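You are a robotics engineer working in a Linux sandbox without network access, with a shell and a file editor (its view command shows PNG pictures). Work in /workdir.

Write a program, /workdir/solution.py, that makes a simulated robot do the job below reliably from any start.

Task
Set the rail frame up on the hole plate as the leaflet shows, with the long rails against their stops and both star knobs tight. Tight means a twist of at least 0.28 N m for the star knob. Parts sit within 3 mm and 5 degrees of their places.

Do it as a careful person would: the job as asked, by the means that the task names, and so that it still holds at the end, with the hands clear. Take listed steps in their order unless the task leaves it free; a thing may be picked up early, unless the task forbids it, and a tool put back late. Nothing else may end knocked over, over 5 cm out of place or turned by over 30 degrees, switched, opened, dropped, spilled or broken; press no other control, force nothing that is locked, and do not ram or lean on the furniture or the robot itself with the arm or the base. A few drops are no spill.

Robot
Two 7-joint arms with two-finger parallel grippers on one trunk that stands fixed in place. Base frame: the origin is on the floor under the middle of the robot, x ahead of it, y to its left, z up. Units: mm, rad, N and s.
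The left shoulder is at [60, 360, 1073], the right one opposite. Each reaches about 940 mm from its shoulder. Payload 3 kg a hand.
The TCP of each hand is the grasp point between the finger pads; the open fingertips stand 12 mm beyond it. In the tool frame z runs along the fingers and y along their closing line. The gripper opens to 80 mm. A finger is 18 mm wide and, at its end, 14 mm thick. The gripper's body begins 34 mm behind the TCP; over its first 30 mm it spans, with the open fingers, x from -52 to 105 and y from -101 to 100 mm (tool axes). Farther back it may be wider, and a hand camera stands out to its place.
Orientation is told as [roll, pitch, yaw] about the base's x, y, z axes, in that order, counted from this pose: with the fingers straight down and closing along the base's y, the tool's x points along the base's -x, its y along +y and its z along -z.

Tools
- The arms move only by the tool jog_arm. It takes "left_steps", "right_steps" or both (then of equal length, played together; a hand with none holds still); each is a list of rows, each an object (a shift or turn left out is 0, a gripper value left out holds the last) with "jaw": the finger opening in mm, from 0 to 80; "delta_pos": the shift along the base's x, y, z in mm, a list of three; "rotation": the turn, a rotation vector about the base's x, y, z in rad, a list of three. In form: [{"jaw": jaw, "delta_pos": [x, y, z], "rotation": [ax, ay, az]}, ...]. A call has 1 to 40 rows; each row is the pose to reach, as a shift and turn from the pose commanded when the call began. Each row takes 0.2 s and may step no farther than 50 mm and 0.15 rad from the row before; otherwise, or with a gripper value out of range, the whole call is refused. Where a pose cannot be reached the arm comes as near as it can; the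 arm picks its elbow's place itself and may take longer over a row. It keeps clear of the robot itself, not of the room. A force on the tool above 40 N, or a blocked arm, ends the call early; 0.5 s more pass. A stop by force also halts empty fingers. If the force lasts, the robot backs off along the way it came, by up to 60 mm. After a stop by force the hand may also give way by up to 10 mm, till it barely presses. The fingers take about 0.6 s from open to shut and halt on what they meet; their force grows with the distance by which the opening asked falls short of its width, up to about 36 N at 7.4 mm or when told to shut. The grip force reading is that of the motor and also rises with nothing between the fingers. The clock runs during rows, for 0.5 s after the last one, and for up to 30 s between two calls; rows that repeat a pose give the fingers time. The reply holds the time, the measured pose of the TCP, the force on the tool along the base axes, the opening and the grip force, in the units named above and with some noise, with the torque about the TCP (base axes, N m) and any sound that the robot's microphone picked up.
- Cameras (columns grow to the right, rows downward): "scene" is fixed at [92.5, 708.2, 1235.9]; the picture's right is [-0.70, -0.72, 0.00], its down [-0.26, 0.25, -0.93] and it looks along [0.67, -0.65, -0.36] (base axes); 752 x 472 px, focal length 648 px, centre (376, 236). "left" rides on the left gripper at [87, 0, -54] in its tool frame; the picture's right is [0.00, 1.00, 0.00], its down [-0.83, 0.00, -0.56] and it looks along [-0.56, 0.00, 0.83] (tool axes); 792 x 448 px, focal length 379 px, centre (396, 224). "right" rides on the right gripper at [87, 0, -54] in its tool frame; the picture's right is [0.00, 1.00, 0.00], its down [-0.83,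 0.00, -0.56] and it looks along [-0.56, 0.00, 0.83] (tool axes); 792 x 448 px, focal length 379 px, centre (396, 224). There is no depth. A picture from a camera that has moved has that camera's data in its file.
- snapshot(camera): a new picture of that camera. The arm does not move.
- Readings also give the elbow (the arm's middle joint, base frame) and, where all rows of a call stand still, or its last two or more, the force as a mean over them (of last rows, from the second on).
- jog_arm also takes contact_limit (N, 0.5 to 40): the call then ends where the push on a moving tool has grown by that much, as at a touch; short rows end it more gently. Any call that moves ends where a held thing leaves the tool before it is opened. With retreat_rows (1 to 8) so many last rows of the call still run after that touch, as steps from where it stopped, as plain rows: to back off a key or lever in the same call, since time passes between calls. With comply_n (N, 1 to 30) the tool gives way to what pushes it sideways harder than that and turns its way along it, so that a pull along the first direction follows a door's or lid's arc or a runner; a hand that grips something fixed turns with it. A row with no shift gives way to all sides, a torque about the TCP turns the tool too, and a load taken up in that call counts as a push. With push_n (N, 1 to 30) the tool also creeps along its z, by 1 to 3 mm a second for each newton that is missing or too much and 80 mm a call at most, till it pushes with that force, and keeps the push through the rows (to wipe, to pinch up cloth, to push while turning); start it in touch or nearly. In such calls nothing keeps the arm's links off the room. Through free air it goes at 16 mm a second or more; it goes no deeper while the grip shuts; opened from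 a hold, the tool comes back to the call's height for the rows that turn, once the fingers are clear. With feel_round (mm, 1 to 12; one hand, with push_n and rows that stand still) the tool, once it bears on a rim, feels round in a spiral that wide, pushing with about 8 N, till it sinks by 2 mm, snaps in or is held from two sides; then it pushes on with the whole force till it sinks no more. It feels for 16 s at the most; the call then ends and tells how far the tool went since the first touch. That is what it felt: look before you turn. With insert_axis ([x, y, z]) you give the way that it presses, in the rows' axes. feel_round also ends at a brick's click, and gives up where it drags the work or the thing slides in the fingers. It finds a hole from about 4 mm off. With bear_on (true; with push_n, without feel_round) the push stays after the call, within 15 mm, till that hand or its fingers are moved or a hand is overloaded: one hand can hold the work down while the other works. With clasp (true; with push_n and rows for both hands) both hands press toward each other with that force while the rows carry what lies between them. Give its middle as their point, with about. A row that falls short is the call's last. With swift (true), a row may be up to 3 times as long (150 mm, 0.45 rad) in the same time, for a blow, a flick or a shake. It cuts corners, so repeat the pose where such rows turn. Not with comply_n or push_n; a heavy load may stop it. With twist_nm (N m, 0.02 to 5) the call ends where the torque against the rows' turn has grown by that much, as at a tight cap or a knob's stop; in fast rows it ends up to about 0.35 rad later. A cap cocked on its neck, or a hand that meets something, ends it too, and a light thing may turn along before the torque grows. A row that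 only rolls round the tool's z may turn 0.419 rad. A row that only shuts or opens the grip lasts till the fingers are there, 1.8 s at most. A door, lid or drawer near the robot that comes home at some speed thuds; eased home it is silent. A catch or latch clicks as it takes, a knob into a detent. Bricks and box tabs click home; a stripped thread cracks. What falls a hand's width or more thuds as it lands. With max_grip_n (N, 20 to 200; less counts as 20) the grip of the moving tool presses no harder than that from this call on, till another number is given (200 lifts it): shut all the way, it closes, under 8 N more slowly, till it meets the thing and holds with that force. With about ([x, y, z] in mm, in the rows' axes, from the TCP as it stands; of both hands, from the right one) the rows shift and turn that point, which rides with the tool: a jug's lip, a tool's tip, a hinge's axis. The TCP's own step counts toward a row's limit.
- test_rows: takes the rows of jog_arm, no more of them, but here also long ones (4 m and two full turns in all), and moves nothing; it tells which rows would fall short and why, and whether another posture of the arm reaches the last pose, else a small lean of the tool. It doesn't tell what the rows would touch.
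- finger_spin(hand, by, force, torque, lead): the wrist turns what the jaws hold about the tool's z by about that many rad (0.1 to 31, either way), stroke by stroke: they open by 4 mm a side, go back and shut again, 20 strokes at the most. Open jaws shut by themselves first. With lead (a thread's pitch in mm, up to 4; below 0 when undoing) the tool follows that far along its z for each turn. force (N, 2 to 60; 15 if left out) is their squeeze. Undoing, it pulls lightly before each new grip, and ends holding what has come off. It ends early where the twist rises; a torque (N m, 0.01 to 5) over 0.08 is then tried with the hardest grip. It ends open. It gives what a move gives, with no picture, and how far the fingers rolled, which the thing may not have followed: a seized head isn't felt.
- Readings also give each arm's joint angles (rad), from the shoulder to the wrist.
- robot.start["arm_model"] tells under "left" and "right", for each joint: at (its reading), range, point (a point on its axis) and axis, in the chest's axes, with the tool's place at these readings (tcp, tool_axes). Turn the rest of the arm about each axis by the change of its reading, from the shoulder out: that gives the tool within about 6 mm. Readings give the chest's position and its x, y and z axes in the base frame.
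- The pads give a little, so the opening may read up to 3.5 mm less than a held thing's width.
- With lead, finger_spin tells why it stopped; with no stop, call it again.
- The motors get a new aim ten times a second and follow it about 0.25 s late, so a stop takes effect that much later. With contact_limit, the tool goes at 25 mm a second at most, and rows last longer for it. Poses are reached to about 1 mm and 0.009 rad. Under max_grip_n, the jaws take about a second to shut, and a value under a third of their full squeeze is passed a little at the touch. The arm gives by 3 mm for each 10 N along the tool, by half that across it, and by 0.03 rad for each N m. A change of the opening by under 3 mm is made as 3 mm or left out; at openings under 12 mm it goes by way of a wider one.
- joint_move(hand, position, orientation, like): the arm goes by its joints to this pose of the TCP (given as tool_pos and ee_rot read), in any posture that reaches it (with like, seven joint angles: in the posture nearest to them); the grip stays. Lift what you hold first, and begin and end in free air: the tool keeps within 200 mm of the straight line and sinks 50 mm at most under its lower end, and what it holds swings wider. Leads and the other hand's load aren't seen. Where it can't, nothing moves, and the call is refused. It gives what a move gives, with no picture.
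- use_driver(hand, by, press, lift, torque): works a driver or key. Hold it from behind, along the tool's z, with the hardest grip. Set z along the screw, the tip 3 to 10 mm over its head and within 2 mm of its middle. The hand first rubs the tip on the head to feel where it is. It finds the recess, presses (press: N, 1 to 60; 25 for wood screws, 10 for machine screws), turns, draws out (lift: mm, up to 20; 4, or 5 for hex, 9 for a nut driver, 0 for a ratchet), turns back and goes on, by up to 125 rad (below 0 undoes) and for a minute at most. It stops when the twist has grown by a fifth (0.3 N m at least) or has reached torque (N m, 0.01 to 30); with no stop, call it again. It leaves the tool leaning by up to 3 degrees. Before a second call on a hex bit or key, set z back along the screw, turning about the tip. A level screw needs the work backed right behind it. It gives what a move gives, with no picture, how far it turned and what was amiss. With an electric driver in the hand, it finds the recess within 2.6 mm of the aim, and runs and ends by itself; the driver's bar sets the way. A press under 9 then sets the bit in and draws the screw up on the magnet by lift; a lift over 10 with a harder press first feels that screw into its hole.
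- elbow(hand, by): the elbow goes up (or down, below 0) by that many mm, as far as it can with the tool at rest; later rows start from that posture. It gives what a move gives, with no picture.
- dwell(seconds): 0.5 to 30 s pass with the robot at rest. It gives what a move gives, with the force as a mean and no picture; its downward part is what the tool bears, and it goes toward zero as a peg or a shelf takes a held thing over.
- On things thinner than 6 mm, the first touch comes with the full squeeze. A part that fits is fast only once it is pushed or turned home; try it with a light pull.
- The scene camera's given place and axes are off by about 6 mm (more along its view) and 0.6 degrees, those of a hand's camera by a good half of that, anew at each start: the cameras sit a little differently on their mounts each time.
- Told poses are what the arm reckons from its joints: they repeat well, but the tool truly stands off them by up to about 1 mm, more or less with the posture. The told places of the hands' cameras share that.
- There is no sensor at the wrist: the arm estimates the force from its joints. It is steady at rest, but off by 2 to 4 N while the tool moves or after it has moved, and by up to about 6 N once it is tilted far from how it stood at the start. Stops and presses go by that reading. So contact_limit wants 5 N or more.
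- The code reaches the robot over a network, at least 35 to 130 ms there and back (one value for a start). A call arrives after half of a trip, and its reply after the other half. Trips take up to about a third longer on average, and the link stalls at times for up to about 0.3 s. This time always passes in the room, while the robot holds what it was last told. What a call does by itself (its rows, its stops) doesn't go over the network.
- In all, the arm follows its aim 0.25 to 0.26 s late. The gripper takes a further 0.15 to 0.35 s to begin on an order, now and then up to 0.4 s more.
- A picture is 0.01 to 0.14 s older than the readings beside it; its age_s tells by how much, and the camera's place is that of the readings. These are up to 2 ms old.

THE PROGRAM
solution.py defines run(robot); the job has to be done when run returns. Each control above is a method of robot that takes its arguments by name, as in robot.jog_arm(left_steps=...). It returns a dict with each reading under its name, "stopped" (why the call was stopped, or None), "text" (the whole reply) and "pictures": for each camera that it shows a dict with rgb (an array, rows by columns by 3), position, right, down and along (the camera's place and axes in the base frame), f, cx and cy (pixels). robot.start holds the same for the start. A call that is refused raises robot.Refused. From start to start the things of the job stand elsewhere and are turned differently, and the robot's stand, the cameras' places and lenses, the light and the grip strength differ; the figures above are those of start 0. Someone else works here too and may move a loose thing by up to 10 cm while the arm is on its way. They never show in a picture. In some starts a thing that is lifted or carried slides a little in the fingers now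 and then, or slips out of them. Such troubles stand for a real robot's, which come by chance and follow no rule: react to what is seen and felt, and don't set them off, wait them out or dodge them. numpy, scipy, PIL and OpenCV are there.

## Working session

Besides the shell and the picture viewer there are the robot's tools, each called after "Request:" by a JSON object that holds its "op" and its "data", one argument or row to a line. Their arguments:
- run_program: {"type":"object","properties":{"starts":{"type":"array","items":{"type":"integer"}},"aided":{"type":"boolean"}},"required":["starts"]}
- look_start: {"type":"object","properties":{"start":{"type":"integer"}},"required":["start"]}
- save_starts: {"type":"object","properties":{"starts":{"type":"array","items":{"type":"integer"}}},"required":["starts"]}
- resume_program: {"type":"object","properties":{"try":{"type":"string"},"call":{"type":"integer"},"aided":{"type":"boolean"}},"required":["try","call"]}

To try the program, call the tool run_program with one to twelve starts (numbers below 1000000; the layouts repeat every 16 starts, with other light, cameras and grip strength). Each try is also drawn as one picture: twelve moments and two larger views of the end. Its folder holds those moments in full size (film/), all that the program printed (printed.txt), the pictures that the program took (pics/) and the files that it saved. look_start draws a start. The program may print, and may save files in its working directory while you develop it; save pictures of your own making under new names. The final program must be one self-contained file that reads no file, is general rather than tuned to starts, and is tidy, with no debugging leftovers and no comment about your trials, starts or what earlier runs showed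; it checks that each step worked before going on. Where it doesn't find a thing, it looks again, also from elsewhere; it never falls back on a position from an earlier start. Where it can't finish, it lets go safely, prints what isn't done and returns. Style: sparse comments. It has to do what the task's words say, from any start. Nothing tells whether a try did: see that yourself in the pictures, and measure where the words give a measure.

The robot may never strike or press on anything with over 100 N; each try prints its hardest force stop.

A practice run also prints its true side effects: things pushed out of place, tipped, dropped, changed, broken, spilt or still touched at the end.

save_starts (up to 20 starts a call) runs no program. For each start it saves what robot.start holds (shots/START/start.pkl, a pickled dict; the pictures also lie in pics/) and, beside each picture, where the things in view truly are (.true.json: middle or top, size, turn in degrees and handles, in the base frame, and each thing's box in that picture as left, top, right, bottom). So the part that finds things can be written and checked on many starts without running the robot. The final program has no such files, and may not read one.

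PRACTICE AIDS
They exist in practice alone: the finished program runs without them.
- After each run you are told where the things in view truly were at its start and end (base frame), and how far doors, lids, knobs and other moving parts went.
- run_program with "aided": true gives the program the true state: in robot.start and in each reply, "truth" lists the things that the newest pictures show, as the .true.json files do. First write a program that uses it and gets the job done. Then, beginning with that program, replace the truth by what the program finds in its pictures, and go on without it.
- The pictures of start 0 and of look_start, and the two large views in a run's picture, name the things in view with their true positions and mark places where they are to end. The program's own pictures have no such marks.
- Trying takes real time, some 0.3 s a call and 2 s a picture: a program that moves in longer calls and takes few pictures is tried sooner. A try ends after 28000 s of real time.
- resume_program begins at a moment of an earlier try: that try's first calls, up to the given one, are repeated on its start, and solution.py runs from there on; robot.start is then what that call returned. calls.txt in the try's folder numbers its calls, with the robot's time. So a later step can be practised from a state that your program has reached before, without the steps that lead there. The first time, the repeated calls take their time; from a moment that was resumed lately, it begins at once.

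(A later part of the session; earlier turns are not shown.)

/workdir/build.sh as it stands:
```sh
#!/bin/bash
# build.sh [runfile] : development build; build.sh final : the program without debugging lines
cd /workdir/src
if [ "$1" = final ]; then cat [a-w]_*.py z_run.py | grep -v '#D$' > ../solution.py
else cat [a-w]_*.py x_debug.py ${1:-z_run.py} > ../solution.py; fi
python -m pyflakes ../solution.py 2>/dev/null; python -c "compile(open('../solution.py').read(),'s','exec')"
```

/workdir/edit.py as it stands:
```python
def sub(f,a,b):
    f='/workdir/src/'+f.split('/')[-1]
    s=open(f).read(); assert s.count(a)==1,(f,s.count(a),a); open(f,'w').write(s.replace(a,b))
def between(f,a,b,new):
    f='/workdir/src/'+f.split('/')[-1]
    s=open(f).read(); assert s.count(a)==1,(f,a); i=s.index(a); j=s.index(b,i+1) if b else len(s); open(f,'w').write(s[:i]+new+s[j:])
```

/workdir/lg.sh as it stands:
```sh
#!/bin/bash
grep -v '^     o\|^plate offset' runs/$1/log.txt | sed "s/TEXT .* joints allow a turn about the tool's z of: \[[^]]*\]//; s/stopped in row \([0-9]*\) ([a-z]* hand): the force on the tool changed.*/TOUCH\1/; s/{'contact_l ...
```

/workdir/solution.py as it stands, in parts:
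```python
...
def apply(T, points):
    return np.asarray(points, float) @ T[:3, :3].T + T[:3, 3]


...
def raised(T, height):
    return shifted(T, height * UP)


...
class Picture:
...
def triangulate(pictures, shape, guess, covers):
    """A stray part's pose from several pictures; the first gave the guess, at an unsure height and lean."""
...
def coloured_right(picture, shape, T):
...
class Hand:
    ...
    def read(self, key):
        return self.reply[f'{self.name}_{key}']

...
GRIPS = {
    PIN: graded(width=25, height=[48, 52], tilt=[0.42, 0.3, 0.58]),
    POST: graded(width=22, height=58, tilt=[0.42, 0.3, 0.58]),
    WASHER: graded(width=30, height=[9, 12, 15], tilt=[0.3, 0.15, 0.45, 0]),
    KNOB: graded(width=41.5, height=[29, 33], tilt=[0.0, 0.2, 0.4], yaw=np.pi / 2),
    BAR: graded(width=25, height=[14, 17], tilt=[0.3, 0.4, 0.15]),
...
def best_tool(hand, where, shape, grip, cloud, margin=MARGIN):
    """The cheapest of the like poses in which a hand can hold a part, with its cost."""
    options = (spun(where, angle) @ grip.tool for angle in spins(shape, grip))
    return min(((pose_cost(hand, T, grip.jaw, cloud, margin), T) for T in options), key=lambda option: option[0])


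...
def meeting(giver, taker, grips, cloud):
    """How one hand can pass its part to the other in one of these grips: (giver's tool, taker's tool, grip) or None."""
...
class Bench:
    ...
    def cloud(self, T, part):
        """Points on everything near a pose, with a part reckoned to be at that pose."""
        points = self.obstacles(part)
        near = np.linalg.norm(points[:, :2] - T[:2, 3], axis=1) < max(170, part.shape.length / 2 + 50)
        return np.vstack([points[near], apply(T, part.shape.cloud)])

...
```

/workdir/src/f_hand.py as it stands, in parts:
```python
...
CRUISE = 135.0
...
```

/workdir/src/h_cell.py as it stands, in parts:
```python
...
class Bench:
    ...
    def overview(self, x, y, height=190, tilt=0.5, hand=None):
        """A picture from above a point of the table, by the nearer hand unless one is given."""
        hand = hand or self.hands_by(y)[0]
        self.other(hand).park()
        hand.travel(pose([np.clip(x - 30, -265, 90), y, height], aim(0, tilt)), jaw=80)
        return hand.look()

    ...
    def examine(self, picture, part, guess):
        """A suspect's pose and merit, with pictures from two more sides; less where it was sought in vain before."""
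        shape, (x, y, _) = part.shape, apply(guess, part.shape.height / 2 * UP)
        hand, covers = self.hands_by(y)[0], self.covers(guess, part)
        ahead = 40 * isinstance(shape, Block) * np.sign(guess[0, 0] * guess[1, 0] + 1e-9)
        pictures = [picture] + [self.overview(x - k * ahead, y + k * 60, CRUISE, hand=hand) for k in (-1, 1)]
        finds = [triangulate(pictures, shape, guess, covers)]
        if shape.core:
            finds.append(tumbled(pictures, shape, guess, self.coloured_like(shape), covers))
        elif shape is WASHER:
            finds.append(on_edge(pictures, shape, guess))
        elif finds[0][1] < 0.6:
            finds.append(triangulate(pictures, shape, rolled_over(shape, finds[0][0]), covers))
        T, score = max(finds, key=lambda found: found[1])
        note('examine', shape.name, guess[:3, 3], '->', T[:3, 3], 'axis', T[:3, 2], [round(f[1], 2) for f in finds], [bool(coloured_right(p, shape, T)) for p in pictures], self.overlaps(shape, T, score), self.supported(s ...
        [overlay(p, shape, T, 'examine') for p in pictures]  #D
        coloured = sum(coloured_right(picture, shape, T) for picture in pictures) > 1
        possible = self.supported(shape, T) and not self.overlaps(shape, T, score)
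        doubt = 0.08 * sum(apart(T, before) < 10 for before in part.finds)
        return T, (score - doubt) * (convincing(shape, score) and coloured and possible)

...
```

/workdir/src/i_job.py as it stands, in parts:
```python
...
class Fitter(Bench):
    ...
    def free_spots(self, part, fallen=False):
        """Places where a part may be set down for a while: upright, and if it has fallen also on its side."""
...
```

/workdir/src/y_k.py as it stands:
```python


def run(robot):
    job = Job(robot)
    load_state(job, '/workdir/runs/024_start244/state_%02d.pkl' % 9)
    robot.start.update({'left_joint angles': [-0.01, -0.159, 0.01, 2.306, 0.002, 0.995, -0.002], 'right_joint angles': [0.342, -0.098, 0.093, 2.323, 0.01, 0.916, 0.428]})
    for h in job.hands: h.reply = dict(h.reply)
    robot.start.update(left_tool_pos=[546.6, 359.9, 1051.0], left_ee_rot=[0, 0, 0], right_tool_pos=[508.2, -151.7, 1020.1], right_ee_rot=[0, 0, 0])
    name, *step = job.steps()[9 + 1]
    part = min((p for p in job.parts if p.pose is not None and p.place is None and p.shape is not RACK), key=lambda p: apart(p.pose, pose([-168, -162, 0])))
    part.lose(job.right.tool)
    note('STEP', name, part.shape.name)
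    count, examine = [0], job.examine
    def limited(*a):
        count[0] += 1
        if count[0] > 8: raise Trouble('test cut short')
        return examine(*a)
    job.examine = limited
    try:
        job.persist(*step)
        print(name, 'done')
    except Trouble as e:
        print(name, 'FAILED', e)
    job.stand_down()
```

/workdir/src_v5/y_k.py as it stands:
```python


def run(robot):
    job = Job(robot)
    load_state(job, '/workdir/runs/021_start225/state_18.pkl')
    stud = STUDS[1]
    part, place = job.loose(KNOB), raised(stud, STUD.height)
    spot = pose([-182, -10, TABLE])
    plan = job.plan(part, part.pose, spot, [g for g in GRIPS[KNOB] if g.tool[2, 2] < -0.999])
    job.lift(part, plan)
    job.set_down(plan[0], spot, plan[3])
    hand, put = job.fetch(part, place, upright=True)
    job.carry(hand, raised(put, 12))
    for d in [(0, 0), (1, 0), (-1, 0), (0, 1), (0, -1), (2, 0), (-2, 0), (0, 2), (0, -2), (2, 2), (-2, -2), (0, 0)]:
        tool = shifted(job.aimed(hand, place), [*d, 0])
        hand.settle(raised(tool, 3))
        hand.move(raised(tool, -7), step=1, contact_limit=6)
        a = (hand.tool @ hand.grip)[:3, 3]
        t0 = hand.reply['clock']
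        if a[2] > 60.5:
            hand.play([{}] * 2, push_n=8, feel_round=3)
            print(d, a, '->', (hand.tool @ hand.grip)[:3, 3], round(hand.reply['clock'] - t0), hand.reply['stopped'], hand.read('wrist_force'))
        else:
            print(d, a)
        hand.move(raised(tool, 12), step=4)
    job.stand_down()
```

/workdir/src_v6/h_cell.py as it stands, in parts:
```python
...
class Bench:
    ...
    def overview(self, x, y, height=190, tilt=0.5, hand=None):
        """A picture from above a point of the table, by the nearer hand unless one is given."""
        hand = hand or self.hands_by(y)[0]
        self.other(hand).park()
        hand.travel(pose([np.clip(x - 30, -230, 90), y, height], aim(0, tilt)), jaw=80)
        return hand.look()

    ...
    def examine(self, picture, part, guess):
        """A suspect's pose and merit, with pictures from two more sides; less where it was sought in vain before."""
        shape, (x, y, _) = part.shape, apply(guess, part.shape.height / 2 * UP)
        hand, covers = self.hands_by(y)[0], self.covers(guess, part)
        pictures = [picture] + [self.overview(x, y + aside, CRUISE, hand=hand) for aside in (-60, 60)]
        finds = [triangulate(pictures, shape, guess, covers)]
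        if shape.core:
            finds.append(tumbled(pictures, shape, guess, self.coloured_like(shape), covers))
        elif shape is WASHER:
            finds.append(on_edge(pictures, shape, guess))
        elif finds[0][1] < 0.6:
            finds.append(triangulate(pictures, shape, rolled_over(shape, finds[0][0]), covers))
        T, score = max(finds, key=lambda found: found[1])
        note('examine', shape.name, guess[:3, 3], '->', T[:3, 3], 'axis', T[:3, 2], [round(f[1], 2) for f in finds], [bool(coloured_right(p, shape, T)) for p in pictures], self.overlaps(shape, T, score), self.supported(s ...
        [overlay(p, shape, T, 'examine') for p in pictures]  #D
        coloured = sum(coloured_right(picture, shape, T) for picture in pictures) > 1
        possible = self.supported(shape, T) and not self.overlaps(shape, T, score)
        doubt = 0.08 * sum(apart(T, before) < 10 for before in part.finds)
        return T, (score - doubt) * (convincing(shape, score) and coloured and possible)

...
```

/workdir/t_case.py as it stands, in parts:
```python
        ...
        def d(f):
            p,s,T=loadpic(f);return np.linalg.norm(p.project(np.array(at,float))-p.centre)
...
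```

```bash
cd /workdir && cat t_off.py | head -40; cat > t_onside.py <<'E'
import re, sys, pickle, importlib.util, numpy as np, os
os.makedirs('/tmp/w', exist_ok=True); os.chdir('/tmp/w')
def load(n, p):
    sp = importlib.util.spec_from_file_location(n, p); m = importlib.util.module_from_spec(sp); sp.loader.exec_module(m); return m
old, new = load('old', '/tmp/old_solution.py'), load('new', '/workdir/solution.py')
def pic(m, d):
    p = m.Picture(d['raw'], d['jaw']); p.camera, p.tool = d['camera'], d['tool']; p.eye = p.camera[:3, 3]; return p
for run in sys.argv[1:]:
    L = open(f'/workdir/runs/{run}/log.txt').read().split('\n'); n = 0
    for i, l in enumerate(L):
        if re.match(r' *TRUTH (long|short|clamp).*tilt (?!0$)', l): print(run, l)
        if re.match(r'examine (long|short|clamp)', l) and n < 8:
            names = [x.strip() for x in L[i + 1:i + 4]]
            try: ds = [pickle.load(open(f'/workdir/runs/{run}/{x}.pkl', 'rb')) for x in names]
            except Exception: continue
            T0 = ds[0]['T']
            if abs(T0[2, 2]) > 0.72: continue
            n += 1
            out = []
            for m in (old, new):
                shape = {s.name: s for s in m.KIT}[ds[0]['shape']]
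                ps = [pic(m, d) for d in ds]
                T, sc = m.triangulate(ps, shape, T0, [])
                out.append(f"{m.apply(T, shape.height / 2 * m.UP).round(1)} ax{T[:3, 2].round(2)} {sc:.2f} {sum(m.coloured_right(p, shape, T) for p in ps)}")
            print(run, shape.name, ' OLD', out[0], ' NEW', out[1], flush=True)
E
(timeout 560 python t_onside.py 035_start244 034_start244 033_start244 032_start242 > /tmp/a.txt 2>&1 &) ; timeout 560 python t_onside.py 024_start247 024_start242 021_start230 021_start225 024_start251 023_start337 024_start241 024_start250 > /tmp/b.txt 2>&1; sleep 5; cat /tmp/a.txt /tmp/b.txt
```

```text
from t_case import *
class Rb: start={}
exec(open('src/x_debug.py').read().split('def load_state')[1].join(['def load_state','']))
def jobat(run,n):
    job=Job(Rb);load_state(job,'runs/%s/state_%02d.pkl'%(run,n));return job
def why(job,hand,spot):
    grip,above=Grip(hand.width,0,0),raised(spot,3);grip.tool=inverse(hand.grip);shape=hand.part.shape
    cloud=job.cloud(above,hand.part);out=[]
    for a in spins(shape,grip)[:2]:
        T=spun(above,a)@grip.tool
        out.append((round(T[2,2],2),np.round(hand.wrist(T),2).tolist(),round(float(clearance(T,grip.jaw,cloud)),1),round(float(clearance(T,grip.jaw,cloud[:0])),1)))
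    return out
035_start244 long rail  OLD [-182.6 -126.    -9.1] ax[1.   0.01 0.01] 0.52 3  NEW [-181.9 -126.8   -7.7] ax[1.   0.01 0.01] 0.78 3
035_start244 long rail  OLD [-215.1 -126.    -4.6] ax[ 0.98  0.01 -0.2 ] 0.66 3  NEW [-214.6 -125.8   -5.4] ax[ 0.98  0.01 -0.2 ] 0.27 3
035_start244 long rail  OLD [-258.1  -45.    19.6] ax[ 0.99  0.   -0.13] 0.58 2  NEW [-254.8  -98.9   38.3] ax[ 0.99  0.   -0.14] 0.25 0
035_start244 long rail  OLD [-255.9 -112.1   32.7] ax[ 0.99  0.   -0.14] 0.48 3  NEW [-255.1  -73.8   34. ] ax[ 0.99  0.   -0.14] 0.22 1
035_start244 long rail  OLD [-257.  -100.2   26.3] ax[ 0.99  0.   -0.14] 0.51 3  NEW [-255.8  -44.3   32.4] ax[ 0.99  0.   -0.13] 0.23 1
035_start244 long rail  OLD [-185.1 -125.7   -5.7] ax[ 0.98  0.   -0.2 ] 0.60 3  NEW [-180.8 -126.2   -7.8] ax[1.   0.   0.02] 0.77 3
035_start244 long rail  OLD [-220.9 -108.4   -7.5] ax[ 0.83  0.   -0.56] 0.34 3  NEW [-219.6 -114.    10.1] ax[ 0.7   0.   -0.72] 0.34 3
035_start244 long rail  OLD [-216.3  -26.   -17.3] ax[ 0.98  0.   -0.18] 0.51 3  NEW [-215.8  -26.1  -18. ] ax[ 0.98  0.   -0.18] 0.22 3
034_start244 long rail  OLD [-183.4 -123.3  -16.5] ax[ 1.    0.01 -0.03] 0.84 3  NEW [-182.5 -127.    -7.6] ax[ 1.    0.01 -0.02] 0.88 3
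034_start244 long rail  OLD [-214.1 -125.3   -5.5] ax[ 0.99  0.01 -0.14] 0.70 3  NEW [-213.4 -127.6   -4.4] ax[ 0.99  0.01 -0.13] 0.28 3
034_start244 long rail  OLD [-235.1 -207.1   78.8] ax[ 0.96 -0.   -0.27] 0.62 3  NEW [-232.4 -215.6   86.3] ax[ 0.96 -0.   -0.27] 0.34 2
034_start244 long rail  OLD [-183.2 -125.1  -13.8] ax[ 1.    0.01 -0.04] 0.75 3  NEW [-182.3 -126.9   -7.7] ax[ 1.    0.01 -0.03] 0.88 3
034_start244 long rail  OLD [-213.3 -128.6  -15.6] ax[ 1.    0.01 -0.08] 0.75 3  NEW [-212.2 -132.8   -9.7] ax[ 1.    0.01 -0.08] 0.29 3
034_start244 long rail  OLD [-142.9    0.6   14.4] ax[ 1.    0.   -0.01] 0.83 0  NEW [-142.3  -13.4   18.9] ax[ 1.    0.   -0.01] 0.43 3
034_start244 long rail  OLD [-142.9   -7.8   13.7] ax[ 1.    0.   -0.01] 0.83 0  NEW [-142.3  -12.4   18.7] ax[ 1.    0.   -0.01] 0.43 2
034_start244 long rail  OLD [-214.3 -129.4   -5. ] ax[ 0.98  0.01 -0.17] 0.71 3  NEW [-213.9 -125.8   -6. ] ax[ 0.98  0.01 -0.17] 0.28 3
033_start244 long rail  OLD [  29.4 -252.6   36.1] ax[ 0.98  0.19 -0.1 ] 0.53 2  NEW [  24.2 -225.3   32.1] ax[ 0.98  0.19 -0.1 ] 0.28 0
033_start244 long rail  OLD [  29.2 -251.5   35.6] ax[ 0.98  0.19 -0.11] 0.53 2  NEW [  30.9 -264.4   22.6] ax[ 0.97  0.19 -0.11] 0.28 0
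024_start247 short rail  OLD [ -87.3 -230.    -7.1] ax[-0.03 -1.    0.01] 0.65 3  NEW [ -87.3 -230.7   -7.9] ax[-0.03 -1.    0.  ] 0.84 3
024_start247 short rail  OLD [ -87.2 -216.    -4. ] ax[-0.03 -0.98 -0.21] 0.48 1  NEW [ -87.7 -216.4   -4.5] ax[-0.03 -0.98 -0.21] 0.35 0
024_start247 short rail  OLD [ -88.  -281.9   -4.5] ax[ 0.02  0.98 -0.2 ] 0.62 2  NEW [ -89.  -281.4   -5.2] ax[ 0.02  0.98 -0.2 ] 0.25 3
024_start247 short rail  OLD [ -86.9 -216.1   -3.8] ax[-0.03 -0.98 -0.21] 0.48 1  NEW [ -86.8 -216.5   -4.3] ax[-0.02 -0.98 -0.21] 0.34 0
024_start247 short rail  OLD [ -87.6 -249.5   -7.7] ax[0.03 1.   0.02] 0.57 2  NEW [ -87.6 -249.    -8.7] ax[ 0.03  1.   -0.01] 0.85 3
024_start247 short rail  OLD [ -87.6 -248.5   -8.1] ax[-0.02 -1.    0.02] 0.63 3  NEW [ -87.7 -249.    -8.8] ax[-0.03 -1.    0.01] 0.85 3
024_start247 short rail  OLD [ -89.8 -254.2   20.2] ax[0.03 0.93 0.36] 0.33 3  NEW [ -89.5 -253.8   20.6] ax[0.03 0.93 0.35] 0.23 3
024_start247 short rail  OLD [ -87.8 -244.5   -4. ] ax[-0.02 -0.98 -0.21] 0.69 3  NEW [ -87.6 -249.    -8.4] ax[-0.03 -1.    0.  ] 0.82 3
024_start247    TRUTH short frame rail [-196.   45.  -13.] -164.0 tilt 180
024_start247    TRUTH long frame rail [-65.  -1.  20.] -90.0 tilt 90
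024_start247    TRUTH short frame rail [  1. -75.  15.] 179.0 tilt 180
024_start242    TRUTH long frame rail [-65.  -1.  20.] -89.0 tilt 90
024_start242 long rail  OLD [-65.7   0.4  13.3] ax[ 1.    0.01 -0.01] 0.60 2  NEW [-65.4  -3.   20.4] ax[ 1.    0.01 -0.04] 0.79 3
024_start242 long rail  OLD [-65.5  -6.6  15.1] ax[ 1.    0.01 -0.02] 0.63 3  NEW [-65.4  -2.8  20.5] ax[ 1.    0.01 -0.04] 0.78 3
024_start242 long rail  OLD [-67.4  68.8  36.1] ax[ 1.    0.03 -0.06] 0.46 3  NEW [-66.  117.9  56.1] ax[ 1.    0.01 -0.02] 0.24 3
024_start242 long rail  OLD [-97.3 120.4  39.6] ax[ 0.99  0.01 -0.12] 0.48 2  NEW [-95.4 142.3  45.3] ax[ 1.    0.01 -0.06] 0.33 1
024_start242 long rail  OLD [-65.3  -0.7  16. ] ax[ 1.    0.01 -0.01] 0.53 1  NEW [-64.6  -1.4  20.2] ax[1.   0.01 0.01] 0.69 3
024_start242 long rail  OLD [-96.7 106.2  29. ] ax[ 1.    0.01 -0.06] 0.43 3  NEW [-96.1 125.1  43.8] ax[ 0.99  0.01 -0.1 ] 0.30 0
024_start242 long rail  OLD [-67.6 -11.9  49. ] ax[ 0.98  0.01 -0.19] 0.43 3  NEW [-62.8  18.5  48.8] ax[1.   0.01 0.05] 0.35 3
024_start242    TRUTH clamp bar [  32. -165.   25.] -10.0 tilt 88
024_start242 clamp bar  OLD [  32.4 -164.5   25.2] ax[ 0.16  0.99 -0.03] 0.76 3  NEW [  32.  -164.5   25.1] ax[ 0.16  0.99 -0.02] 0.81 3
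021_start230    TRUTH long frame rail [-229.  111.  -13.] -88.0 tilt 180
021_start230 clamp bar  OLD [  20.2 -402.1  -34.7] ax[ 0.47  0.85 -0.24] 0.62 3  NEW [  20.  -402.   -34.7] ax[ 0.47  0.85 -0.24] 0.29 3
021_start230 clamp bar  OLD [  37.2 -404.1   -8. ] ax[ 0.47  0.85 -0.25] 0.43 1  NEW [  38.6 -405.1    2.8] ax[ 0.48  0.87 -0.13] 0.31 2
021_start230 clamp bar  OLD [  44.5 -415.5  -34.3] ax[ 0.47  0.85 -0.23] 0.62 3  NEW [  44.5 -415.6  -34.4] ax[ 0.47  0.85 -0.23] 0.28 3
024_start251    TRUTH clamp bar [  53. -347.  -22.] -12.0 tilt 180
024_start241    TRUTH long frame rail [ -63. -275.  -13.] 173.0 tilt 180
024_start241    TRUTH clamp bar [   5. -280.  -22.] 3.0 tilt 180
```

```bash
cd /workdir && python - <<'E'
from edit import *
sub('src/h_cell.py', "np.clip(x - 30, -265, 90)", "np.clip(x - 30, -230, 90)")
sub('src/h_cell.py', """        ahead = 40 * isinstance(shape, Block) * np.sign(guess[0, 0] * guess[1, 0] + 1e-9)
        pictures = [picture] + [self.overview(x - k * ahead, y + k * 60, CRUISE, hand=hand) for k in (-1, 1)]
""", """        pictures = [picture] + [self.overview(x, y + aside, CRUISE, hand=hand) for aside in (-60, 60)]
""")
E
./mkres.sh 024_start244 9 right -168 -162 8
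```

```text
(no output)
```

Request:
{"op": "resume_program", "data": {
  "try": "024_start244",
  "call": 340,
  "aided": true
}}

```text
start 244: the program ran to its end; ended at 853 s after 82 calls; force stops 0; side effects: none; picture: runs/036_start244/film.png
truly, at the start (base frame, mm): stop pin middle [780.0, 313.0, 775.0], turned -112.0 degrees; stop pin middle [761.0, 267.0, 775.0], turned -112.0 degrees; stop pin middle [826.0, 294.0, 775.0], turned -112.0 degrees; stop pin middle [808.0, 248.0, 775.0], turned -112.0 degrees; stop pin middle [873.0, 275.0, 775.0], turned -112.0 degrees; stop pin middle [854.0, 229.0, 775.0], turned -112.0 degrees; earth post middle [900.0, 210.0, 778.0], turned -112.0 degrees; long frame rail middle [591.0, 196.0, 755.0], turned -83.0 degrees; short frame rail middle [700.0, -248.0, 755.0], turned 0.0 degrees; clamp bar middle [834.0, -421.0, 756.0], turned -26.0 degrees; thrust washer middle [713.0, -361.0, 754.0], turned -116.0 degrees; long frame rail middle [611.0, -183.0, 755.0], turned -90.0 degrees; short frame rail middle [843.0, -259.0, 755.0], turned 23.0 degrees; clamp bar middle [810.0, -470.0, 756.0], turned -26.0 degrees; thrust washer middle [689.0, -410.0, 754.0], turned -116.0 degrees; star knob middle [681.0, 343.0, 757.0], turned -112.0 degrees
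truly, at the end (base frame, mm): stop pin middle [680.0, -146.0, 777.0], turned 157.0 degrees; stop pin middle [880.0, 104.0, 777.0], turned -142.0 degrees; stop pin middle [830.0, 155.0, 777.0], turned -122.0 degrees; stop pin middle [680.0, 105.0, 777.0], turned -142.0 degrees; stop pin middle [730.0, 154.0, 777.0], turned -131.0 degrees; earth post middle [780.0, -195.0, 780.0], turned -146.0 degrees; long frame rail middle [591.0, 196.0, 755.0], turned -83.0 degrees; short frame rail middle [779.0, 54.0, 783.0], turned 0.0 degrees; clamp bar middle [834.0, -421.0, 756.0], turned -26.0 degrees; thrust washer middle [713.0, -361.0, 754.0], turned -116.0 degrees; long frame rail middle [847.0, -19.0, 783.0], turned 90.0 degrees; short frame rail middle [780.0, -96.0, 783.0], turned 0.0 degrees; clamp bar middle [810.0, -470.0, 756.0], turned -26.0 degrees; thrust washer middle [689.0, -410.0, 754.0], turned -116.0 degrees; star knob middle [681.0, 343.0, 757.0], turned -112.0 degrees; star knob middle [795.0, 405.0, 757.0], turned -55.0 degrees
Setback: the long rail could not be gripped at its end.
Setback: the long rail stuck on its way.
far long rail done
```

```bash
cd /workdir && ./lg.sh 036_start244 170 | head -130; ./mkres.sh 024_start247 7 right -63 -265 12
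```

```text
STEP far long rail long rail
 657.6 r jog 2 [ 33.11 -154.9 134.99] F [1.2, -0.3, -1.2] jaw 47.8 0.1 
 666.3 r jog 40 [ 4.21 -154.31 188.69] F [0.1, -0.4, -0.6] jaw 79.7 0.0 
 667.5 r jog 3 [ 3.31 -154.81 190.49] F [0.6, -0.2, -0.5] jaw 79.7 0.0 
refind clamp bar [ 54.56 -400.19 -18.05] [ 0.28 -0.08 0.01] 0.91 True
refind washer [ -90.83 -389.75 -18.03] [0.56 0.4 0.01] 0.67 True
 692.0 r jog 5 [ 17.84 -243.64 134.61] F [0.7, 1.2, 0.1] jaw 79.7 0.1 
 693.7 r jog 5 [ 17.8 -123.14 135.81] F [1.1, 0.4, -1.0] jaw 79.7 0.1 
examine long rail [ 33.22 -186.16 27.74] -> [ 33.58 -187.73 28.9 ] axis [0.99 0.16 0.02] [(0.79)] [True, True, True] False True
 699.5 r jog 19 [ 36.83 -118.02 94.45] F [0.9, -0.3, 0.5] jaw 40.8 0.1 
refind long rail [ 34.81 -196.2 28.93] [ 1.23 -8.47 0.03] 0.9 True
 700.7 r jog 2 [ 37.4 -127.11 94.48] F [0.9, 0.8, -0.3] jaw 40.8 0.1 
refind long rail [ 35.22 -197.64 28.94] [ 0.41 -1.45 0.01] 0.87 True
 702.6 r jog 4 c14 [ 39.26 -128.48 73.62] F [0.8, -0.8, 1.3] jaw 40.8 0.0 
 704.4 r jog 6 c9.0 [ 38.46 -128.28 53.72] F [1.3, 0.2, 0.3] jaw 40.8 0.0 
 705.6 r jog 2 [ 38.36 -128.28 53.62] F [1.0, -0.1, 0.4] jaw 29.9 35.9 
 707.2 r jog 5 [ 37.86 -128.08 80.02] F [0.5, -0.4, -3.6] jaw 29.9 35.8 
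grip long rail [ 0.28 0.14 -1.13] [ -0.16 -13.96 -0.75] 0.98 1.01
meeting [-142.87 -8.18 183.87] [ 0.18 0.4 -0.9 ] [-87.12 22.64 183.84] [ 0.07 -0.93 -0.35] ((511.7897396041412), (2.9655068292626185)) ((559.7248318967986), (-0.038865709
 713.5 r jog 23 [-143. -8.17 183.85] F [1.0, -0.6, -4.2] jaw 29.9 36.6 
 720.1 l jog 30 [-96.41 143.44 230.56] F [-2.9, -1.1, -3.0] jaw 50.7 0.1 
 721.9 l jog 6 [-88.99 50.16 193.96] F [-2.2, -1.1, -1.6] jaw 50.7 0.0 
 724.1 l jog 7 c9.0 [-86.05 22.9 184.83] F [-3.0, -0.1, -2.2] jaw 50.7 0.1 
 726.0 l jog 2 [-86.35 23.1 184.53] F [0.1, -0.7, -2.8] jaw 39.8 35.8 
 727.4 r jog 2 [-142.8 -8.47 184.15] F [1.7, -0.5, -0.7] jaw 41.0 0.0 
 729.0 r jog 5 [-148.1 -20.47 210.45] F [1.2, 0.2, -2.8] jaw 41.0 0.0 
 730.6 r jog 5 [-167.79 -59.57 299.85] F [0.6, -0.1, -1.0] jaw 41.0 0.1 
 739.2 r jog 40 [-282.37 -406.78 267.95] F [1.0, 0.3, -0.4] jaw 41.0 0.1 
 742.1 r jog 11 [-310.06 -490.88 260.25] F [0.5, -0.8, 0.2] jaw 41.0 0.1 
 749.3 l jog 29 [-205.37 -181.38 25.43] F [1.2, -0.9, -0.3] jaw 39.8 35.7 
grip long rail [ 0. 0.17 -0.47] [ 0.18 -7.2 -1.75] 0.9 0.93
 752.3 l jog 9 c7 [-204.99 -180.34 1.29] F [-0.3, -2.8, 1.3] jaw 39.8 36.3 
 754.3 l jog 2 [-204.99 -180.24 0.89] F [-0.7, -1.1, 0.7] jaw 50.8 0.0 
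 755.9 l jog 5 [-205.29 -181.04 42.89] F [-0.8, -1.2, -1.6] jaw 50.8 0.0 
refind long rail [-204.48 -190. -27.99] [ 0.52 -0. 0.01] 0.88 True
 764.5 l jog 38 [-310.19 490.35 259.86] F [-1.1, -1.5, -1.2] jaw 50.8 0.0 
 772.7 r jog 38 [-204.68 -190.07 42.55] F [1.2, 0.1, 2.3] jaw 50.8 0.1 
refind long rail [-205.78 -190. -27.94] [-1.3 -0. 0.04] 0.75 True
 774.6 r jog 4 c14 [-205.16 -189.81 20.26] F [0.6, -1.3, 2.0] jaw 50.8 0.0 
 776.4 r jog 6 c9.0 [-205.96 -189.51 -0.24] F [1.6, -1.0, 2.3] jaw 50.8 0.0 
 778.3 r jog 2 [-205.96 -189.71 -0.24] F [1.6, -1.6, 1.5] jaw 40.0 36.0 
 780.0 r jog 5 [-205.66 -189.81 26.86] F [0.5, -0.6, -3.5] jaw 39.8 36.1 
 787.1 r jog 32 [ 64.84 -153.69 77.46] F [1.0, -0.7, -4.0] jaw 39.8 36.2 
grip long rail [-0.2 0.1 0.91] [ -0.05 -14.33 -6.14] 0.86 0.91
 788.9 r jog 2 c14 [ 64.28 -153.96 69.65] F [0.8, 0.0, -3.9] jaw 39.8 35.8 
 790.9 r jog 7 c9.0 [ 64.88 -153.56 57.95] F [0.4, 0.5, -3.1] jaw 39.8 36.0 
 793.6 r jog 10 c9.0 [ 63.78 -153.36 28.65] F [0.6, -0.2, -1.2] jaw 39.8 35.9 
 794.8 r jog 2 [ 63.58 -153.36 27.55] F [1.3, -1.3, -1.4] jaw 50.8 0.1 
 796.4 r jog 5 [ 63.58 -153.46 69.05] F [0.3, -0.3, -0.8] jaw 50.8 0.2 
sits long rail [-0.91 0.03 0.96] 10 0.89
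 797.9 r jog 3 [ 63.71 -153.1 134.89] F [1.1, 0.4, -0.4] jaw 50.8 0.0 
 800.3 r jog 9 [ 56.42 -304.7 69.89] F [0.4, -0.7, -1.0] jaw 50.8 0.1 
refind long rail [ 63.41 -163.2 0.43] [-1.64 -9.56 0.43] 0.9 True
SETBACK the long rail could not be gripped at its end
 801.8 r jog 2 [ 55.51 -314.24 70.78] F [0.6, 1.0, -1.5] jaw 50.8 0.0 
refind long rail [ 63.49 -162.96 0.66] [0.08 0.23 0.23] 0.89 True
 803.6 r jog 4 c14 [ 54.24 -313.4 48.63] F [0.1, -1.0, -1.1] jaw 50.8 0.1 
 805.3 r jog 5 c9.0 [ 55.24 -313.5 28.33] F [-0.1, 0.6, -0.7] jaw 50.8 0.1 
 807.0 r jog 2 [ 54.84 -313.8 28.73] F [1.4, 0.0, -0.8] jaw 39.8 36.2 
 810.8 r jog 16 c9.0 [ 65.54 -243.2 29.23] F [0.2, -2.3, -0.8] jaw 39.8 35.8 
 813.1 r jog 9 c9.0 [ 68.14 -212.6 29.13] F [-0.2, 0.4, 0.7] jaw 40.0 35.9 TOUCH9
 814.2 r jog 2 c9.0 [ 68.33 -208.9 29.23] F [0.4, -1.0, -0.4] jaw 39.8 36.2 
 816.0 r jog 12 c9.0 [ 68.03 -187.7 29.23] F [0.0, 0.9, -1.2] jaw 40.0 36.0 TOUCH6
 817.5 r jog 8 c9.0 [ 67.83 -178.4 29.13] F [0.0, -0.4, -0.8] jaw 40.0 35.7 TOUCH4
 818.9 r jog 6 c9.0 [ 67.53 -167. 29.03] F [0.5, 0.7, 2.5] jaw 39.8 36.0 TOUCH4
 820.7 r jog 6 [ 67.83 -185.3 29.33] F [0.8, 2.7, 3.5] jaw 39.8 35.4 
 822.0 r jog 7 c9.0 [ 68.03 -186.9 29.43] F [1.8, -0.5, 2.0] jaw 39.8 36.2 TOUCH1
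 823.8 r jog 6 [ 68.83 -203.6 29.63] F [1.7, 0.2, 2.2] jaw 39.8 36.1 
 825.0 r jog 11 c9.0 [ 68.03 -197.6 29.93] F [1.2, 0.2, 3.1] jaw 40.0 35.7 TOUCH3
 826.2 r jog 10 c9.0 [ 67.53 -196.6 29.83] F [-0.8, -0.9, 1.4] jaw 40.0 36.1 TOUCH3
 827.6 r jog 6 [ 67.43 -207. 29.93] F [2.2, 1.5, 1.3] jaw 40.0 35.4 
 
 829.2 r jog 12 c8 [ 67.33 -205.8 29.83] F [1.0, 1.1, -0.2] jaw 40.0 36.2 TOUCH5
 830.6 r jog 2 [ 66.23 -206.2 29.43] F [0.6, 0.1, -1.3] jaw 50.8 0.1 
 832.2 r jog 5 [ 66.33 -205.6 71.43] F [0.6, -0.6, -0.7] jaw 50.8 0.0 
end at [ 65.88 -54.85 1.09]
SETBACK the long rail stuck on its way
 833.4 r jog 2 [ 65.93 -206.2 69.93] F [-0.4, -0.4, -1.8] jaw 50.8 0.2 
refind long rail [ 66.57 -56.32 0.22] [ 0.7 -1.47 0.22] 0.79 True
 835.2 r jog 4 c14 [ 66.27 -207.62 47.86] F [1.7, -0.4, -0.1] jaw 50.8 0.1 
 836.8 r jog 5 c9.0 [ 67.47 -206.92 28.66] F [0.4, -1.0, 0.0] jaw 50.8 0.2 
 838.4 r jog 2 [ 67.37 -207.22 28.06] F [0.0, -1.3, 0.0] jaw 39.8 36.4 
 841.6 r jog 12 c9.0 [ 67.47 -156.92 28.86] F [-0.1, -1.2, -0.7] jaw 39.8 36.2 
 844.6 r jog 12 c8 [ 67.97 -150.12 28.56] F [-0.3, -5.1, -1.2] jaw 39.8 36.1 
 846.7 r jog 2 [ 68.37 -150.42 28.56] F [1.1, -1.1, -0.9] jaw 50.8 0.2 
 848.4 r jog 5 [ 67.17 -146.62 71.56] F [0.7, -0.3, -1.5] jaw 50.8 0.0 
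end at [67.04 0.82 0.91]
 852.8 r jog 19 [-310. -490.05 259.36] F [0.4, 0.2, -0.3] jaw 50.8 0.0 
```

Request:
{"op": "resume_program", "data": {
  "try": "024_start247",
  "call": 249,
  "aided": true
}}

```text
start 247: the program ran to its end; ended at 689 s after 75 calls; force stops 0; side effects: none; picture: runs/037_start247/film.png
truly, at the start (base frame, mm): stop pin middle [672.0, 284.0, 775.0], turned -77.0 degrees; stop pin middle [683.0, 236.0, 775.0], turned -77.0 degrees; stop pin middle [721.0, 296.0, 775.0], turned -77.0 degrees; stop pin middle [732.0, 247.0, 775.0], turned -77.0 degrees; stop pin middle [769.0, 307.0, 775.0], turned -77.0 degrees; stop pin middle [781.0, 258.0, 775.0], turned -77.0 degrees; earth post middle [829.0, 270.0, 778.0], turned -77.0 degrees; long frame rail middle [584.0, 215.0, 755.0], turned -92.0 degrees; short frame rail middle [717.0, -285.0, 755.0], turned -6.0 degrees; clamp bar middle [878.0, -371.0, 756.0], turned -4.0 degrees; thrust washer middle [744.0, -361.0, 754.0], turned -94.0 degrees; long frame rail middle [579.0, -175.0, 755.0], turned -91.0 degrees; short frame rail middle [836.0, -267.0, 755.0], turned 25.0 degrees; clamp bar middle [874.0, -425.0, 756.0], turned -4.0 degrees; thrust washer middle [740.0, -416.0, 754.0], turned -94.0 degrees; star knob middle [704.0, 403.0, 757.0], turned -92.0 degrees
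truly, at the end (base frame, mm): stop pin middle [793.0, 218.0, 752.0], turned -107.0 degrees; stop pin middle [680.0, -145.0, 777.0], turned -97.0 degrees; stop pin middle [680.0, 104.0, 777.0], turned -88.0 degrees; stop pin middle [830.0, 155.0, 777.0], turned -86.0 degrees; stop pin middle [730.0, 155.0, 777.0], turned -79.0 degrees; stop pin middle [880.0, -146.0, 777.0], turned -113.0 degrees; earth post middle [733.0, -200.0, 780.0], turned -86.0 degrees; long frame rail middle [584.0, 215.0, 755.0], turned -92.0 degrees; short frame rail middle [780.0, 55.0, 783.0], turned -1.0 degrees; clamp bar middle [878.0, -371.0, 756.0], turned -4.0 degrees; thrust washer middle [744.0, -361.0, 754.0], turned -94.0 degrees; long frame rail middle [579.0, -175.0, 755.0], turned -91.0 degrees; short frame rail middle [836.0, -267.0, 755.0], turned 25.0 degrees; clamp bar middle [874.0, -425.0, 756.0], turned -4.0 degrees; thrust washer middle [740.0, -416.0, 754.0], turned -94.0 degrees; star knob middle [704.0, 403.0, 757.0], turned -92.0 degrees
left short rail done
```

```bash
cd /workdir && ./lg.sh 037_start247 150 | grep -v "^ [0-9].*jog" | head -50; ./build.sh final; python lint.py; awk 'length>120{print FILENAME": "FNR": "length}' solution.py; wc -l solution.py; grep -n "note(\|overlay(\|log_call\|save_state\|pickle\|open(" solution.py
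```

```text
STEP left short rail short rail
refind star knob [-31.05 301.48 -27.83] [-1.26 4.32 0. ] 0.03 False
examine short rail [-118.64 -109.2 49.09] -> [-119.55 -110.78 45.78] axis [ 0.98 -0. -0.19] [(0.31), (0.25)] [True, True, True] True True
examine short rail [-134.8 24.35 21.42] -> [-116.57 26.2 44.62] axis [0.99 0. 0.14] [(0.28), (0.22)] [True, True, True] False False
examine short rail [-119.69 -118.37 34.06] -> [-126.55 -123.85 42.04] axis [0.75 0.13 0.65] [(0.27), (0.27)] [False, True, True] False True
examine short rail [-171.64 139.3 50.26] -> [-165.11 141.7 69.22] axis [ 0.94 -0.06 -0.34] [(0.29), (0.22)] [True, True, True] False False
examine short rail [-169.19 201.02 50.49] -> [-157.54 194.37 64.42] axis [1. 0.01 0.08] [(0.29), (0.19)] [True, False, True] False False
examine short rail [-131.45 -23.03 49.6 ] -> [-125.62 -25.05 40.51] axis [0.78 0.03 0.63] [(0.29), (0.26)] [False, True, True] False False
examine short rail [ -62.25 -264.79 -28.16] -> [ -62.71 -265.07 -28.59] axis [ 0. -0. 1.] [(0.85)] [True, True, True] False True
refind short rail [ -62.91 -265.13 -28.38] [-0.19 -0.07 0.21] 0.79 True
grip short rail [0.23 0.03 0.82] [ -0.66 -26.27 3.86] 0.73 0.81
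grip short rail [-0.02 0.01 -0.06] [-0.11 1.17 0.42] 0.78 0.81
sits short rail [-0.07 0.28 -0.11] -8 0.79
arg unused flanks eye
long 1512
solution.py: 1512: 123
1851 solution.py
1836:    def lower_and_open(self, hand):
```

```bash
cd /workdir && grep -n "STEP\|DROP\|FAILED\|STATE\|meeting" runs/024_start247/log.txt | cut -c1-140 | head -50; sed -n 1505,1518p solution.py
```

```text
1:STEP finding the parts 0
48:STATE 00 85.7
49:STEP stop pin 1 64
57:DROP stop pin [-36.32 242.67  96.63]
60:SETBACK DROP stop pin
186:FAILED it failed six times
189:STATE 01 190.8
190:STEP stop pin 2 190
209:STATE 02 223.4
210:STEP stop pin 3 222
232:STATE 03 250.4
233:STEP stop pin 4 249
255:STATE 04 275.2
256:STEP stop pin 5 274
275:STATE 05 297.8
276:STEP stop pin 6 297
314:STATE 06 365.4
315:STEP earth post 364
326:DROP earth post [-95.66 -15.67  71.66]
329:SETBACK DROP earth post
358:STATE 07 453.9
359:STEP left short rail 453
453:meeting [-34.63 -11.4  126.02] [-0.14  0.76 -0.64] [-82.81  20.29 113.77] [ 0.38 -0.67 -0.64] (np.float64(649.0030338362749), np.float64
529:FAILED it failed six times
557:STATE 08 655.6
558:STEP right short rail 654
662:meeting [-114.37    4.36  108.21] [ 0.38 -0.67 -0.64] [-64.41 -22.97 114.21] [-0.14  0.76 -0.64] (np.float64(520.7600194290802), np.floa
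664:DROP short rail [-219.1    24.7    50.62]
670:SETBACK DROP short rail
736:STATE 09 1031.2
737:STEP far long rail 1030
772:STATE 10 1090.0
773:STEP near long rail 1089
782:DROP long rail [-72.74  -4.7   90.36]
788:SETBACK DROP long rail
920:meeting [-143.12    8.91   99.1 ] [ 0.38  0.63 -0.68] [-72.18  21.03 113.36] [-0.12 -0.73 -0.68] (np.float64(487.8131314732166), np.floa
945:STATE 11 1531.1
946:STEP long rails against their stops 1530
1015:FAILED it failed six times
1018:STATE 12 1632.7
1019:STEP left clamp bar 1632
1040:STATE 13 1669.9
1041:STEP right clamp bar 1669
1050:DROP clamp bar [  58.95 -241.82   78.17]
1054:SETBACK DROP clamp bar
1083:STATE 14 1720.4
1084:STEP left washer 1719
1093:DROP washer [ -39.96 -396.35   28.73]
1097:SETBACK DROP washer
1134:STATE 15 1778.2

        That hand takes it in a grip in which it can set it on its place, or at least down.
        """
        taker, shape, below = self.other(giver), part.shape, self.cloud(pose([-70, 0, TABLE]), part)
        giver.grip = held_at(giver.look(), shape, giver.grip)
        for spots in ([place], self.free_spots(part)):
            grips = [grip for grip in GRIPS[shape] if grip.square and any(
                best_tool(taker, raised(T, 3), shape, grip, self.cloud(raised(T, 3), part), 2)[0] < np.inf for T in spots)]
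            plan = meeting(giver, taker, grips, below)
            if plan:
                break
        else:
            raise Setback(f'the {part.shape.name} cannot be passed from hand to hand')
        given, tool, grip = plan
```

```bash
cd /workdir && sed -n '359,460p' runs/024_start247/log.txt | grep -v '^     o' | sed 's/np.float64//g; s/  */ /g' | cut -c1-150 | head -75; grep -n "" runs/024_start247/calls.txt | sed -n '249,290p' | cut -d: -f2 | tr '\n' ';'
```

```text
STEP left short rail 453
 455.1 r jog 3 [ 0.11 -175.46 134.42] F [0.2, 3.3, 2.7] jaw 33.3 0.2 
 457.4 r jog 9 [ -73.85 -263.02 41.72] F [0.1, 0.8, 1.8] jaw 51.5 0.1 
refind short rail [ -62.86 -265.25 -28.45] [-0.5 -0.48 -0.08] 0.79 True
 459.3 r jog 4 {'contact_limit': 14} [ -75.14 -264.44 20.13] F [-0.6, 1.8, -0.2] jaw 51.5 0.1 
 461.1 r jog 6 {'contact_limit': 9.0} [ -74.44 -264.24 -0.77] F [0.9, 1.3, 0.7] jaw 51.5 0.1 
 463.0 r jog 2 [ -74.44 -264.24 -0.67] F [0.9, 1.2, 0.9] jaw 39.6 28.4 
 464.6 r jog 5 [ -74.74 -263.74 25.93] F [1.8, 2.8, -2.2] jaw 39.6 29.1 
 465.7 r jog 23 [ -72.73 -251.34 78.33] F [0.7, 0.1, -1.3] jaw 19.8 0.1 stopped in row 4 (right hand): the held thing left the tool; the commanded pos
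 TEXT right joints allow a turn about the tool's z of: [5.585, -1.571] | stopped in row 4 (right hand): the held thing left the tool; the commanded po
SETBACK the short rail slipped out of the fingers
 466.9 r jog 3 [ -73.33 -251.34 135.13] F [0.5, 3.2, 2.0] jaw 0.0 22.9 
 468.5 r jog 5 [-102.93 -251.62 189.33] F [1.0, 0.1, 0.0] jaw 79.9 0.1 
refind washer [ -36.16 -340.41 -18.13] [ 0.13 0.18 -0.05] 0.66 True
refind washer [ -40.27 -395.33 -18.03] [ 0.09 -0.38 -0.01] 0.61 True
 471.4 r jog 3 [-116.72 -289.58 134.92] F [1.6, 3.3, 0.5] jaw 79.9 0.1 
 473.1 r jog 5 [-117.34 -168.74 134.99] F [0.8, 1.7, -0.8] jaw 79.9 0.1 
examine short rail [ -86.83 -214.64 -6.86] -> [ -86.89 -215.05 -7.22] axis [-0.03 -1. 0.01] [(0.65)] [True, True, True] False True
nudge short rail [ -0.59 -19.99 -0. ] [ 0.01 0.34 -0.94]
 482.6 r jog 40 [ -85.8 -208.64 134.95] F [-0.2, 2.9, 1.2] jaw 0.0 23.2 
 484.0 r jog 4 [ -86.4 -208.64 66.15] F [-0.1, 2.0, -0.1] jaw 0.0 22.2 
refind short rail [ -87.21 -215.69 -7.49] [-0.31 -0.64 -0.27] 0.59 True
 486.3 r jog 5 {'contact_limit': 14} [ -86.99 -208.96 34.12] F [0.4, 2.5, 1.0] jaw 0.0 23.1 
 488.2 r jog 7 {'contact_limit': 6} [ -86.89 -208.36 23.42] F [-1.0, 1.9, 0.9] jaw 0.0 22.6 
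 490.2 r jog 7 {'contact_limit': 12} [ -87.5 -228.96 23.82] F [-1.5, 2.8, -1.5] jaw 0.0 23.4 
 491.9 r jog 5 [ -87.6 -228.86 53.62] F [-1.2, 3.3, -1.3] jaw 0.0 23.1 
 493.0 r jog 3 [ -87.7 -228.36 134.92] F [0.0, 4.0, 2.1] jaw 0.0 22.8 
 501.6 r jog 40 [-116.4 -235.65 188.72] F [-0.6, 2.6, 0.3] jaw 79.5 0.1 
 502.6 r jog 2 [-116.7 -235.35 190.02] F [1.1, 2.1, -1.6] jaw 79.5 0.0 
refind washer [ -36.22 -340.31 -18.15] [-0.06 0.11 -0.02] 0.67 True
refind washer [ -40.27 -394.95 -18.03] [-0. 0.38 -0. ] 0.46 True
 505.4 r jog 3 [-116.69 -279.78 134.92] F [-0.2, 1.4, -2.2] jaw 79.5 0.1 
 507.2 r jog 5 [-115.69 -158.8 135.04] F [0.2, 1.8, -0.4] jaw 79.5 0.1 
examine short rail [ -85.71 -204.5 -5.48] -> [ -86.73 -201.32 -0.87] axis [-0.03 -0.98 -0.21] [(0.48), (0.24)] [False, True, False] False True
 510.6 r jog 7 [-117.7 -340.31 135.26] F [-0.3, 2.3, 0.2] jaw 79.5 0.0 
 512.4 r jog 5 [-116.72 -219.88 134.89] F [-0.8, 1.3, 0.0] jaw 79.5 0.1 
examine short rail [ -87.05 -294.97 -5.93] -> [ -88.34 -296.58 -1.43] axis [ 0.02 0.98 -0.2 ] [(0.62)] [True, False, True] False True
 514.2 r jog 3 [-110.7 -280.02 134.77] F [-1.6, 1.1, -0.2] jaw 79.5 0.0 
 515.9 r jog 5 [-110.41 -159.35 135.12] F [0.9, -0.8, -0.2] jaw 79.5 0.1 
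examine short rail [ -80.27 -204.66 19.97] -> [ -82.77 -204.58 13.65] axis [-0.03 -0.98 -0.21] [(0.33), (0.19)] [False, True, False] False True
 518.8 r jog 6 [ -80.22 -310.69 190. ] F [0.5, 1.5, -1.2] jaw 79.5 0.0 
refind short rail [ 56.11 -246.56 -28.09] [0.3 0.15 0.01] 0.91 True
refind washer [ -36.26 -340.86 -18.14] [-0.04 -0.55 0.02] 0.86 True
refind washer [ -40.06 -395.37 -18.01] [ 0.22 -0.42 0.02] 0.7 True
 521.8 r jog 3 [-118.26 -308.62 135.1 ] F [0.6, 1.2, 1.5] jaw 79.5 0.1 
 523.5 r jog 5 [-118.71 -188.37 135.27] F [-0.5, 1.2, -0.1] jaw 79.5 0.1 
examine short rail [ -88.66 -263.86 -9.58] -> [ -87.98 -264.44 -7.94] axis [0.03 1. 0.02] [(0.57), (0.31)] [True, True, False] False True
 526.3 r jog 5 [-118.28 -308.67 134.61] F [0.1, 2.2, -0.4] jaw 79.5 0.1 
 528.0 r jog 5 [-118.5 -188.08 135.24] F [0.8, 1.3, -0.7] jaw 79.5 0.2 
examine short rail [ -88.08 -233.18 -9.69] -> [ -87.27 -233.54 -8.29] axis [-0.02 -1. 0.02] [(0.63)] [True, True, True] False True
 530.2 r jog 5 [-116.55 -316.16 135.04] F [-0.7, 2.4, 0.9] jaw 79.5 0.0 
 531.9 r jog 5 [-117.14 -195.77 134.45] F [-0.6, 1.1, 0.9] jaw 79.5 0.1 
examine short rail [ -87.25 -270.88 20.28] -> [ -90.85 -270.12 20.04] axis [0.02 0.93 0.36] [(0.29), (0.22)] [True, True, True] False False
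 534.1 r jog 3 [ -79.93 -150.01 190.9 ] F [-1.2, 1.1, -1.1] jaw 79.5 0.0 
refind short rail [ 56. -246.64 -28.25] [-0.11 -0.08 -0.16] 0.84 True
refind washer [ -36.03 -340.76 -18.11] [0.23 0.1 0.02] 0.59 True
refind washer [ -39.96 -395.56 -18.01] [ 0.09 -0.19 0.01] 0.46 True
 537.6 r jog 6 [-118.07 -307.58 134.86] F [-1.2, 3.3, 1.0] jaw 79.5 0.0 
 539.3 r jog 5 [-118.02 -187.58 134.25] F [1.0, 1.4, -0.3] jaw 79.5 0.0 
examine short rail [ -87.41 -232.61 -7.37] -> [ -87.43 -229.82 -0.93] axis [-0.02 -0.98 -0.21] [(0.69)] [True, True, True] False True
 542.0 r jog 7 [-130.21 -245.43 46.46] F [-1.2, -0.3, -1.1] jaw 40.6 0.1 
refind short rail [ -87.66 -229.56 -0.94] [-0.22 0.26 -0.01] 0.64 True
 543.9 r jog 4 {'contact_limit': 14} [-130.07 -244.85 25.15] F [0.0, 0.8, -1.8] jaw 40.6 0.1 
 545.7 r jog 6 {'contact_limit': 9.0} [-130.57 -244.75 4.95] F [1.5, 2.1, 2.7] jaw 40.6 0.1 
 547.1 r jog 2 [-130.37 -245.25 8.45] F [-0.7, 1.8, 7.6] jaw 30.0 29.4 
 548.7 r jog 5 [-130.67 -244.95 31.75] F [-0.8, 2.4, -1.8] jaw 30.0 29.6 
grip short rail [-0.96 -0.52 -3.17] [ 0.25 -3.73 -7.97] 0.78 0.95
meeting [-34.63 -11.4 126.02] [-0.14 0.76 -0.64] [-82.81 20.29 113.77] [ 0.38 -0.67 -0.64] ((649.0030338362749), (-0.0431198467524202)) ((540.26241530
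 557.7 r jog 39 [-34.68 -11.54 125.75] F [-1.3, 1.8, 1.6] jaw 30.0 29.3 
 566.3 l jog 40 [-172.43 192.9 210.66] F [1.8, 1.4, -3.4] jaw 51.2 0.1 
 569.5 l jog 13 [-132.3 106.41 196.76] F [1.7, 1.3, -1.6] jaw 51.2 0.0 
 571.2 l jog 6 [-94.98 39.83 132.46] F [0.5, 0.7, -0.2] jaw 51.2 0.3 
 573.5 l jog 7 {'contact_limit': 9.0} [-82.57 20.08 114.17] F [-0.1, 2.2, -3.1] jaw 51.2 0.1 
 575.4 l jog 2 [-82.87 19.98 114.07] F [-1.1, -1.3, -3.2] jaw 39.9 28.8 
249 465.7 s jog_arm;250 466.9 s jog_arm;251 468.5 s jog_arm;252 468.6 s snapshot;253 471.4 s jog_arm;254 471.4 s snapshot;255 473.1 s jog_arm;256 473.3 s snapshot;257 482.6 s jog_arm;258 484.0 s jog_arm;259 484.1 s snapshot;260 486.3 s jog_arm;261 488.2 s jog_arm;262 490.2 s jog_arm;263 491.9 s jog_arm;264 493.0 s jog_arm;265 501.6 s jog_arm;266 502.6 s jog_arm;267 502.7 s snapshot;268 505.4 s jog_arm;269 505.5 s snapshot;270 507.2 s jog_arm;271 507.3 s snapshot;272 510.6 s jog_arm;273 510.7 s snapshot;274 512.4 s jog_arm;275 512.5 s snapshot;276 514.2 s jog_arm;277 514.2 s snapshot;278 515.9 s jog_arm;279 516.0 s snapshot;280 518.8 s jog_arm;281 519.0 s snapshot;282 521.8 s jog_arm;283 521.9 s snapshot;284 523.5 s jog_arm;285 523.6 s snapshot;286 526.3 s jog_arm;287 526.4 s snapshot;288 528.0 s jog_arm;289 528.1 s snapshot;290 530.2 s jog_arm;
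```

```bash
cd /workdir && python - <<'E'
from edit import *
between('src/i_job.py', "        for spots in ([place], self.free_spots(part)):", "            plan = meeting(", """        for spots in ([place], self.free_spots(part)):
            goals = [(raised(T, 3), self.cloud(raised(T, 3), part)) for T in spots]
            grips = [grip for grip in GRIPS[shape] if grip.square
                     and any(best_tool(taker, T, shape, grip, cloud, 2)[0] < np.inf for T, cloud in goals)]
""")
E
./build.sh final; python lint.py; awk 'length>120{print FILENAME": "FNR": "length}' solution.py; rm -rf src_v7; cp -r src src_v7; cp solution.py final_v7.py
```

```text
arg unused flanks eye
```

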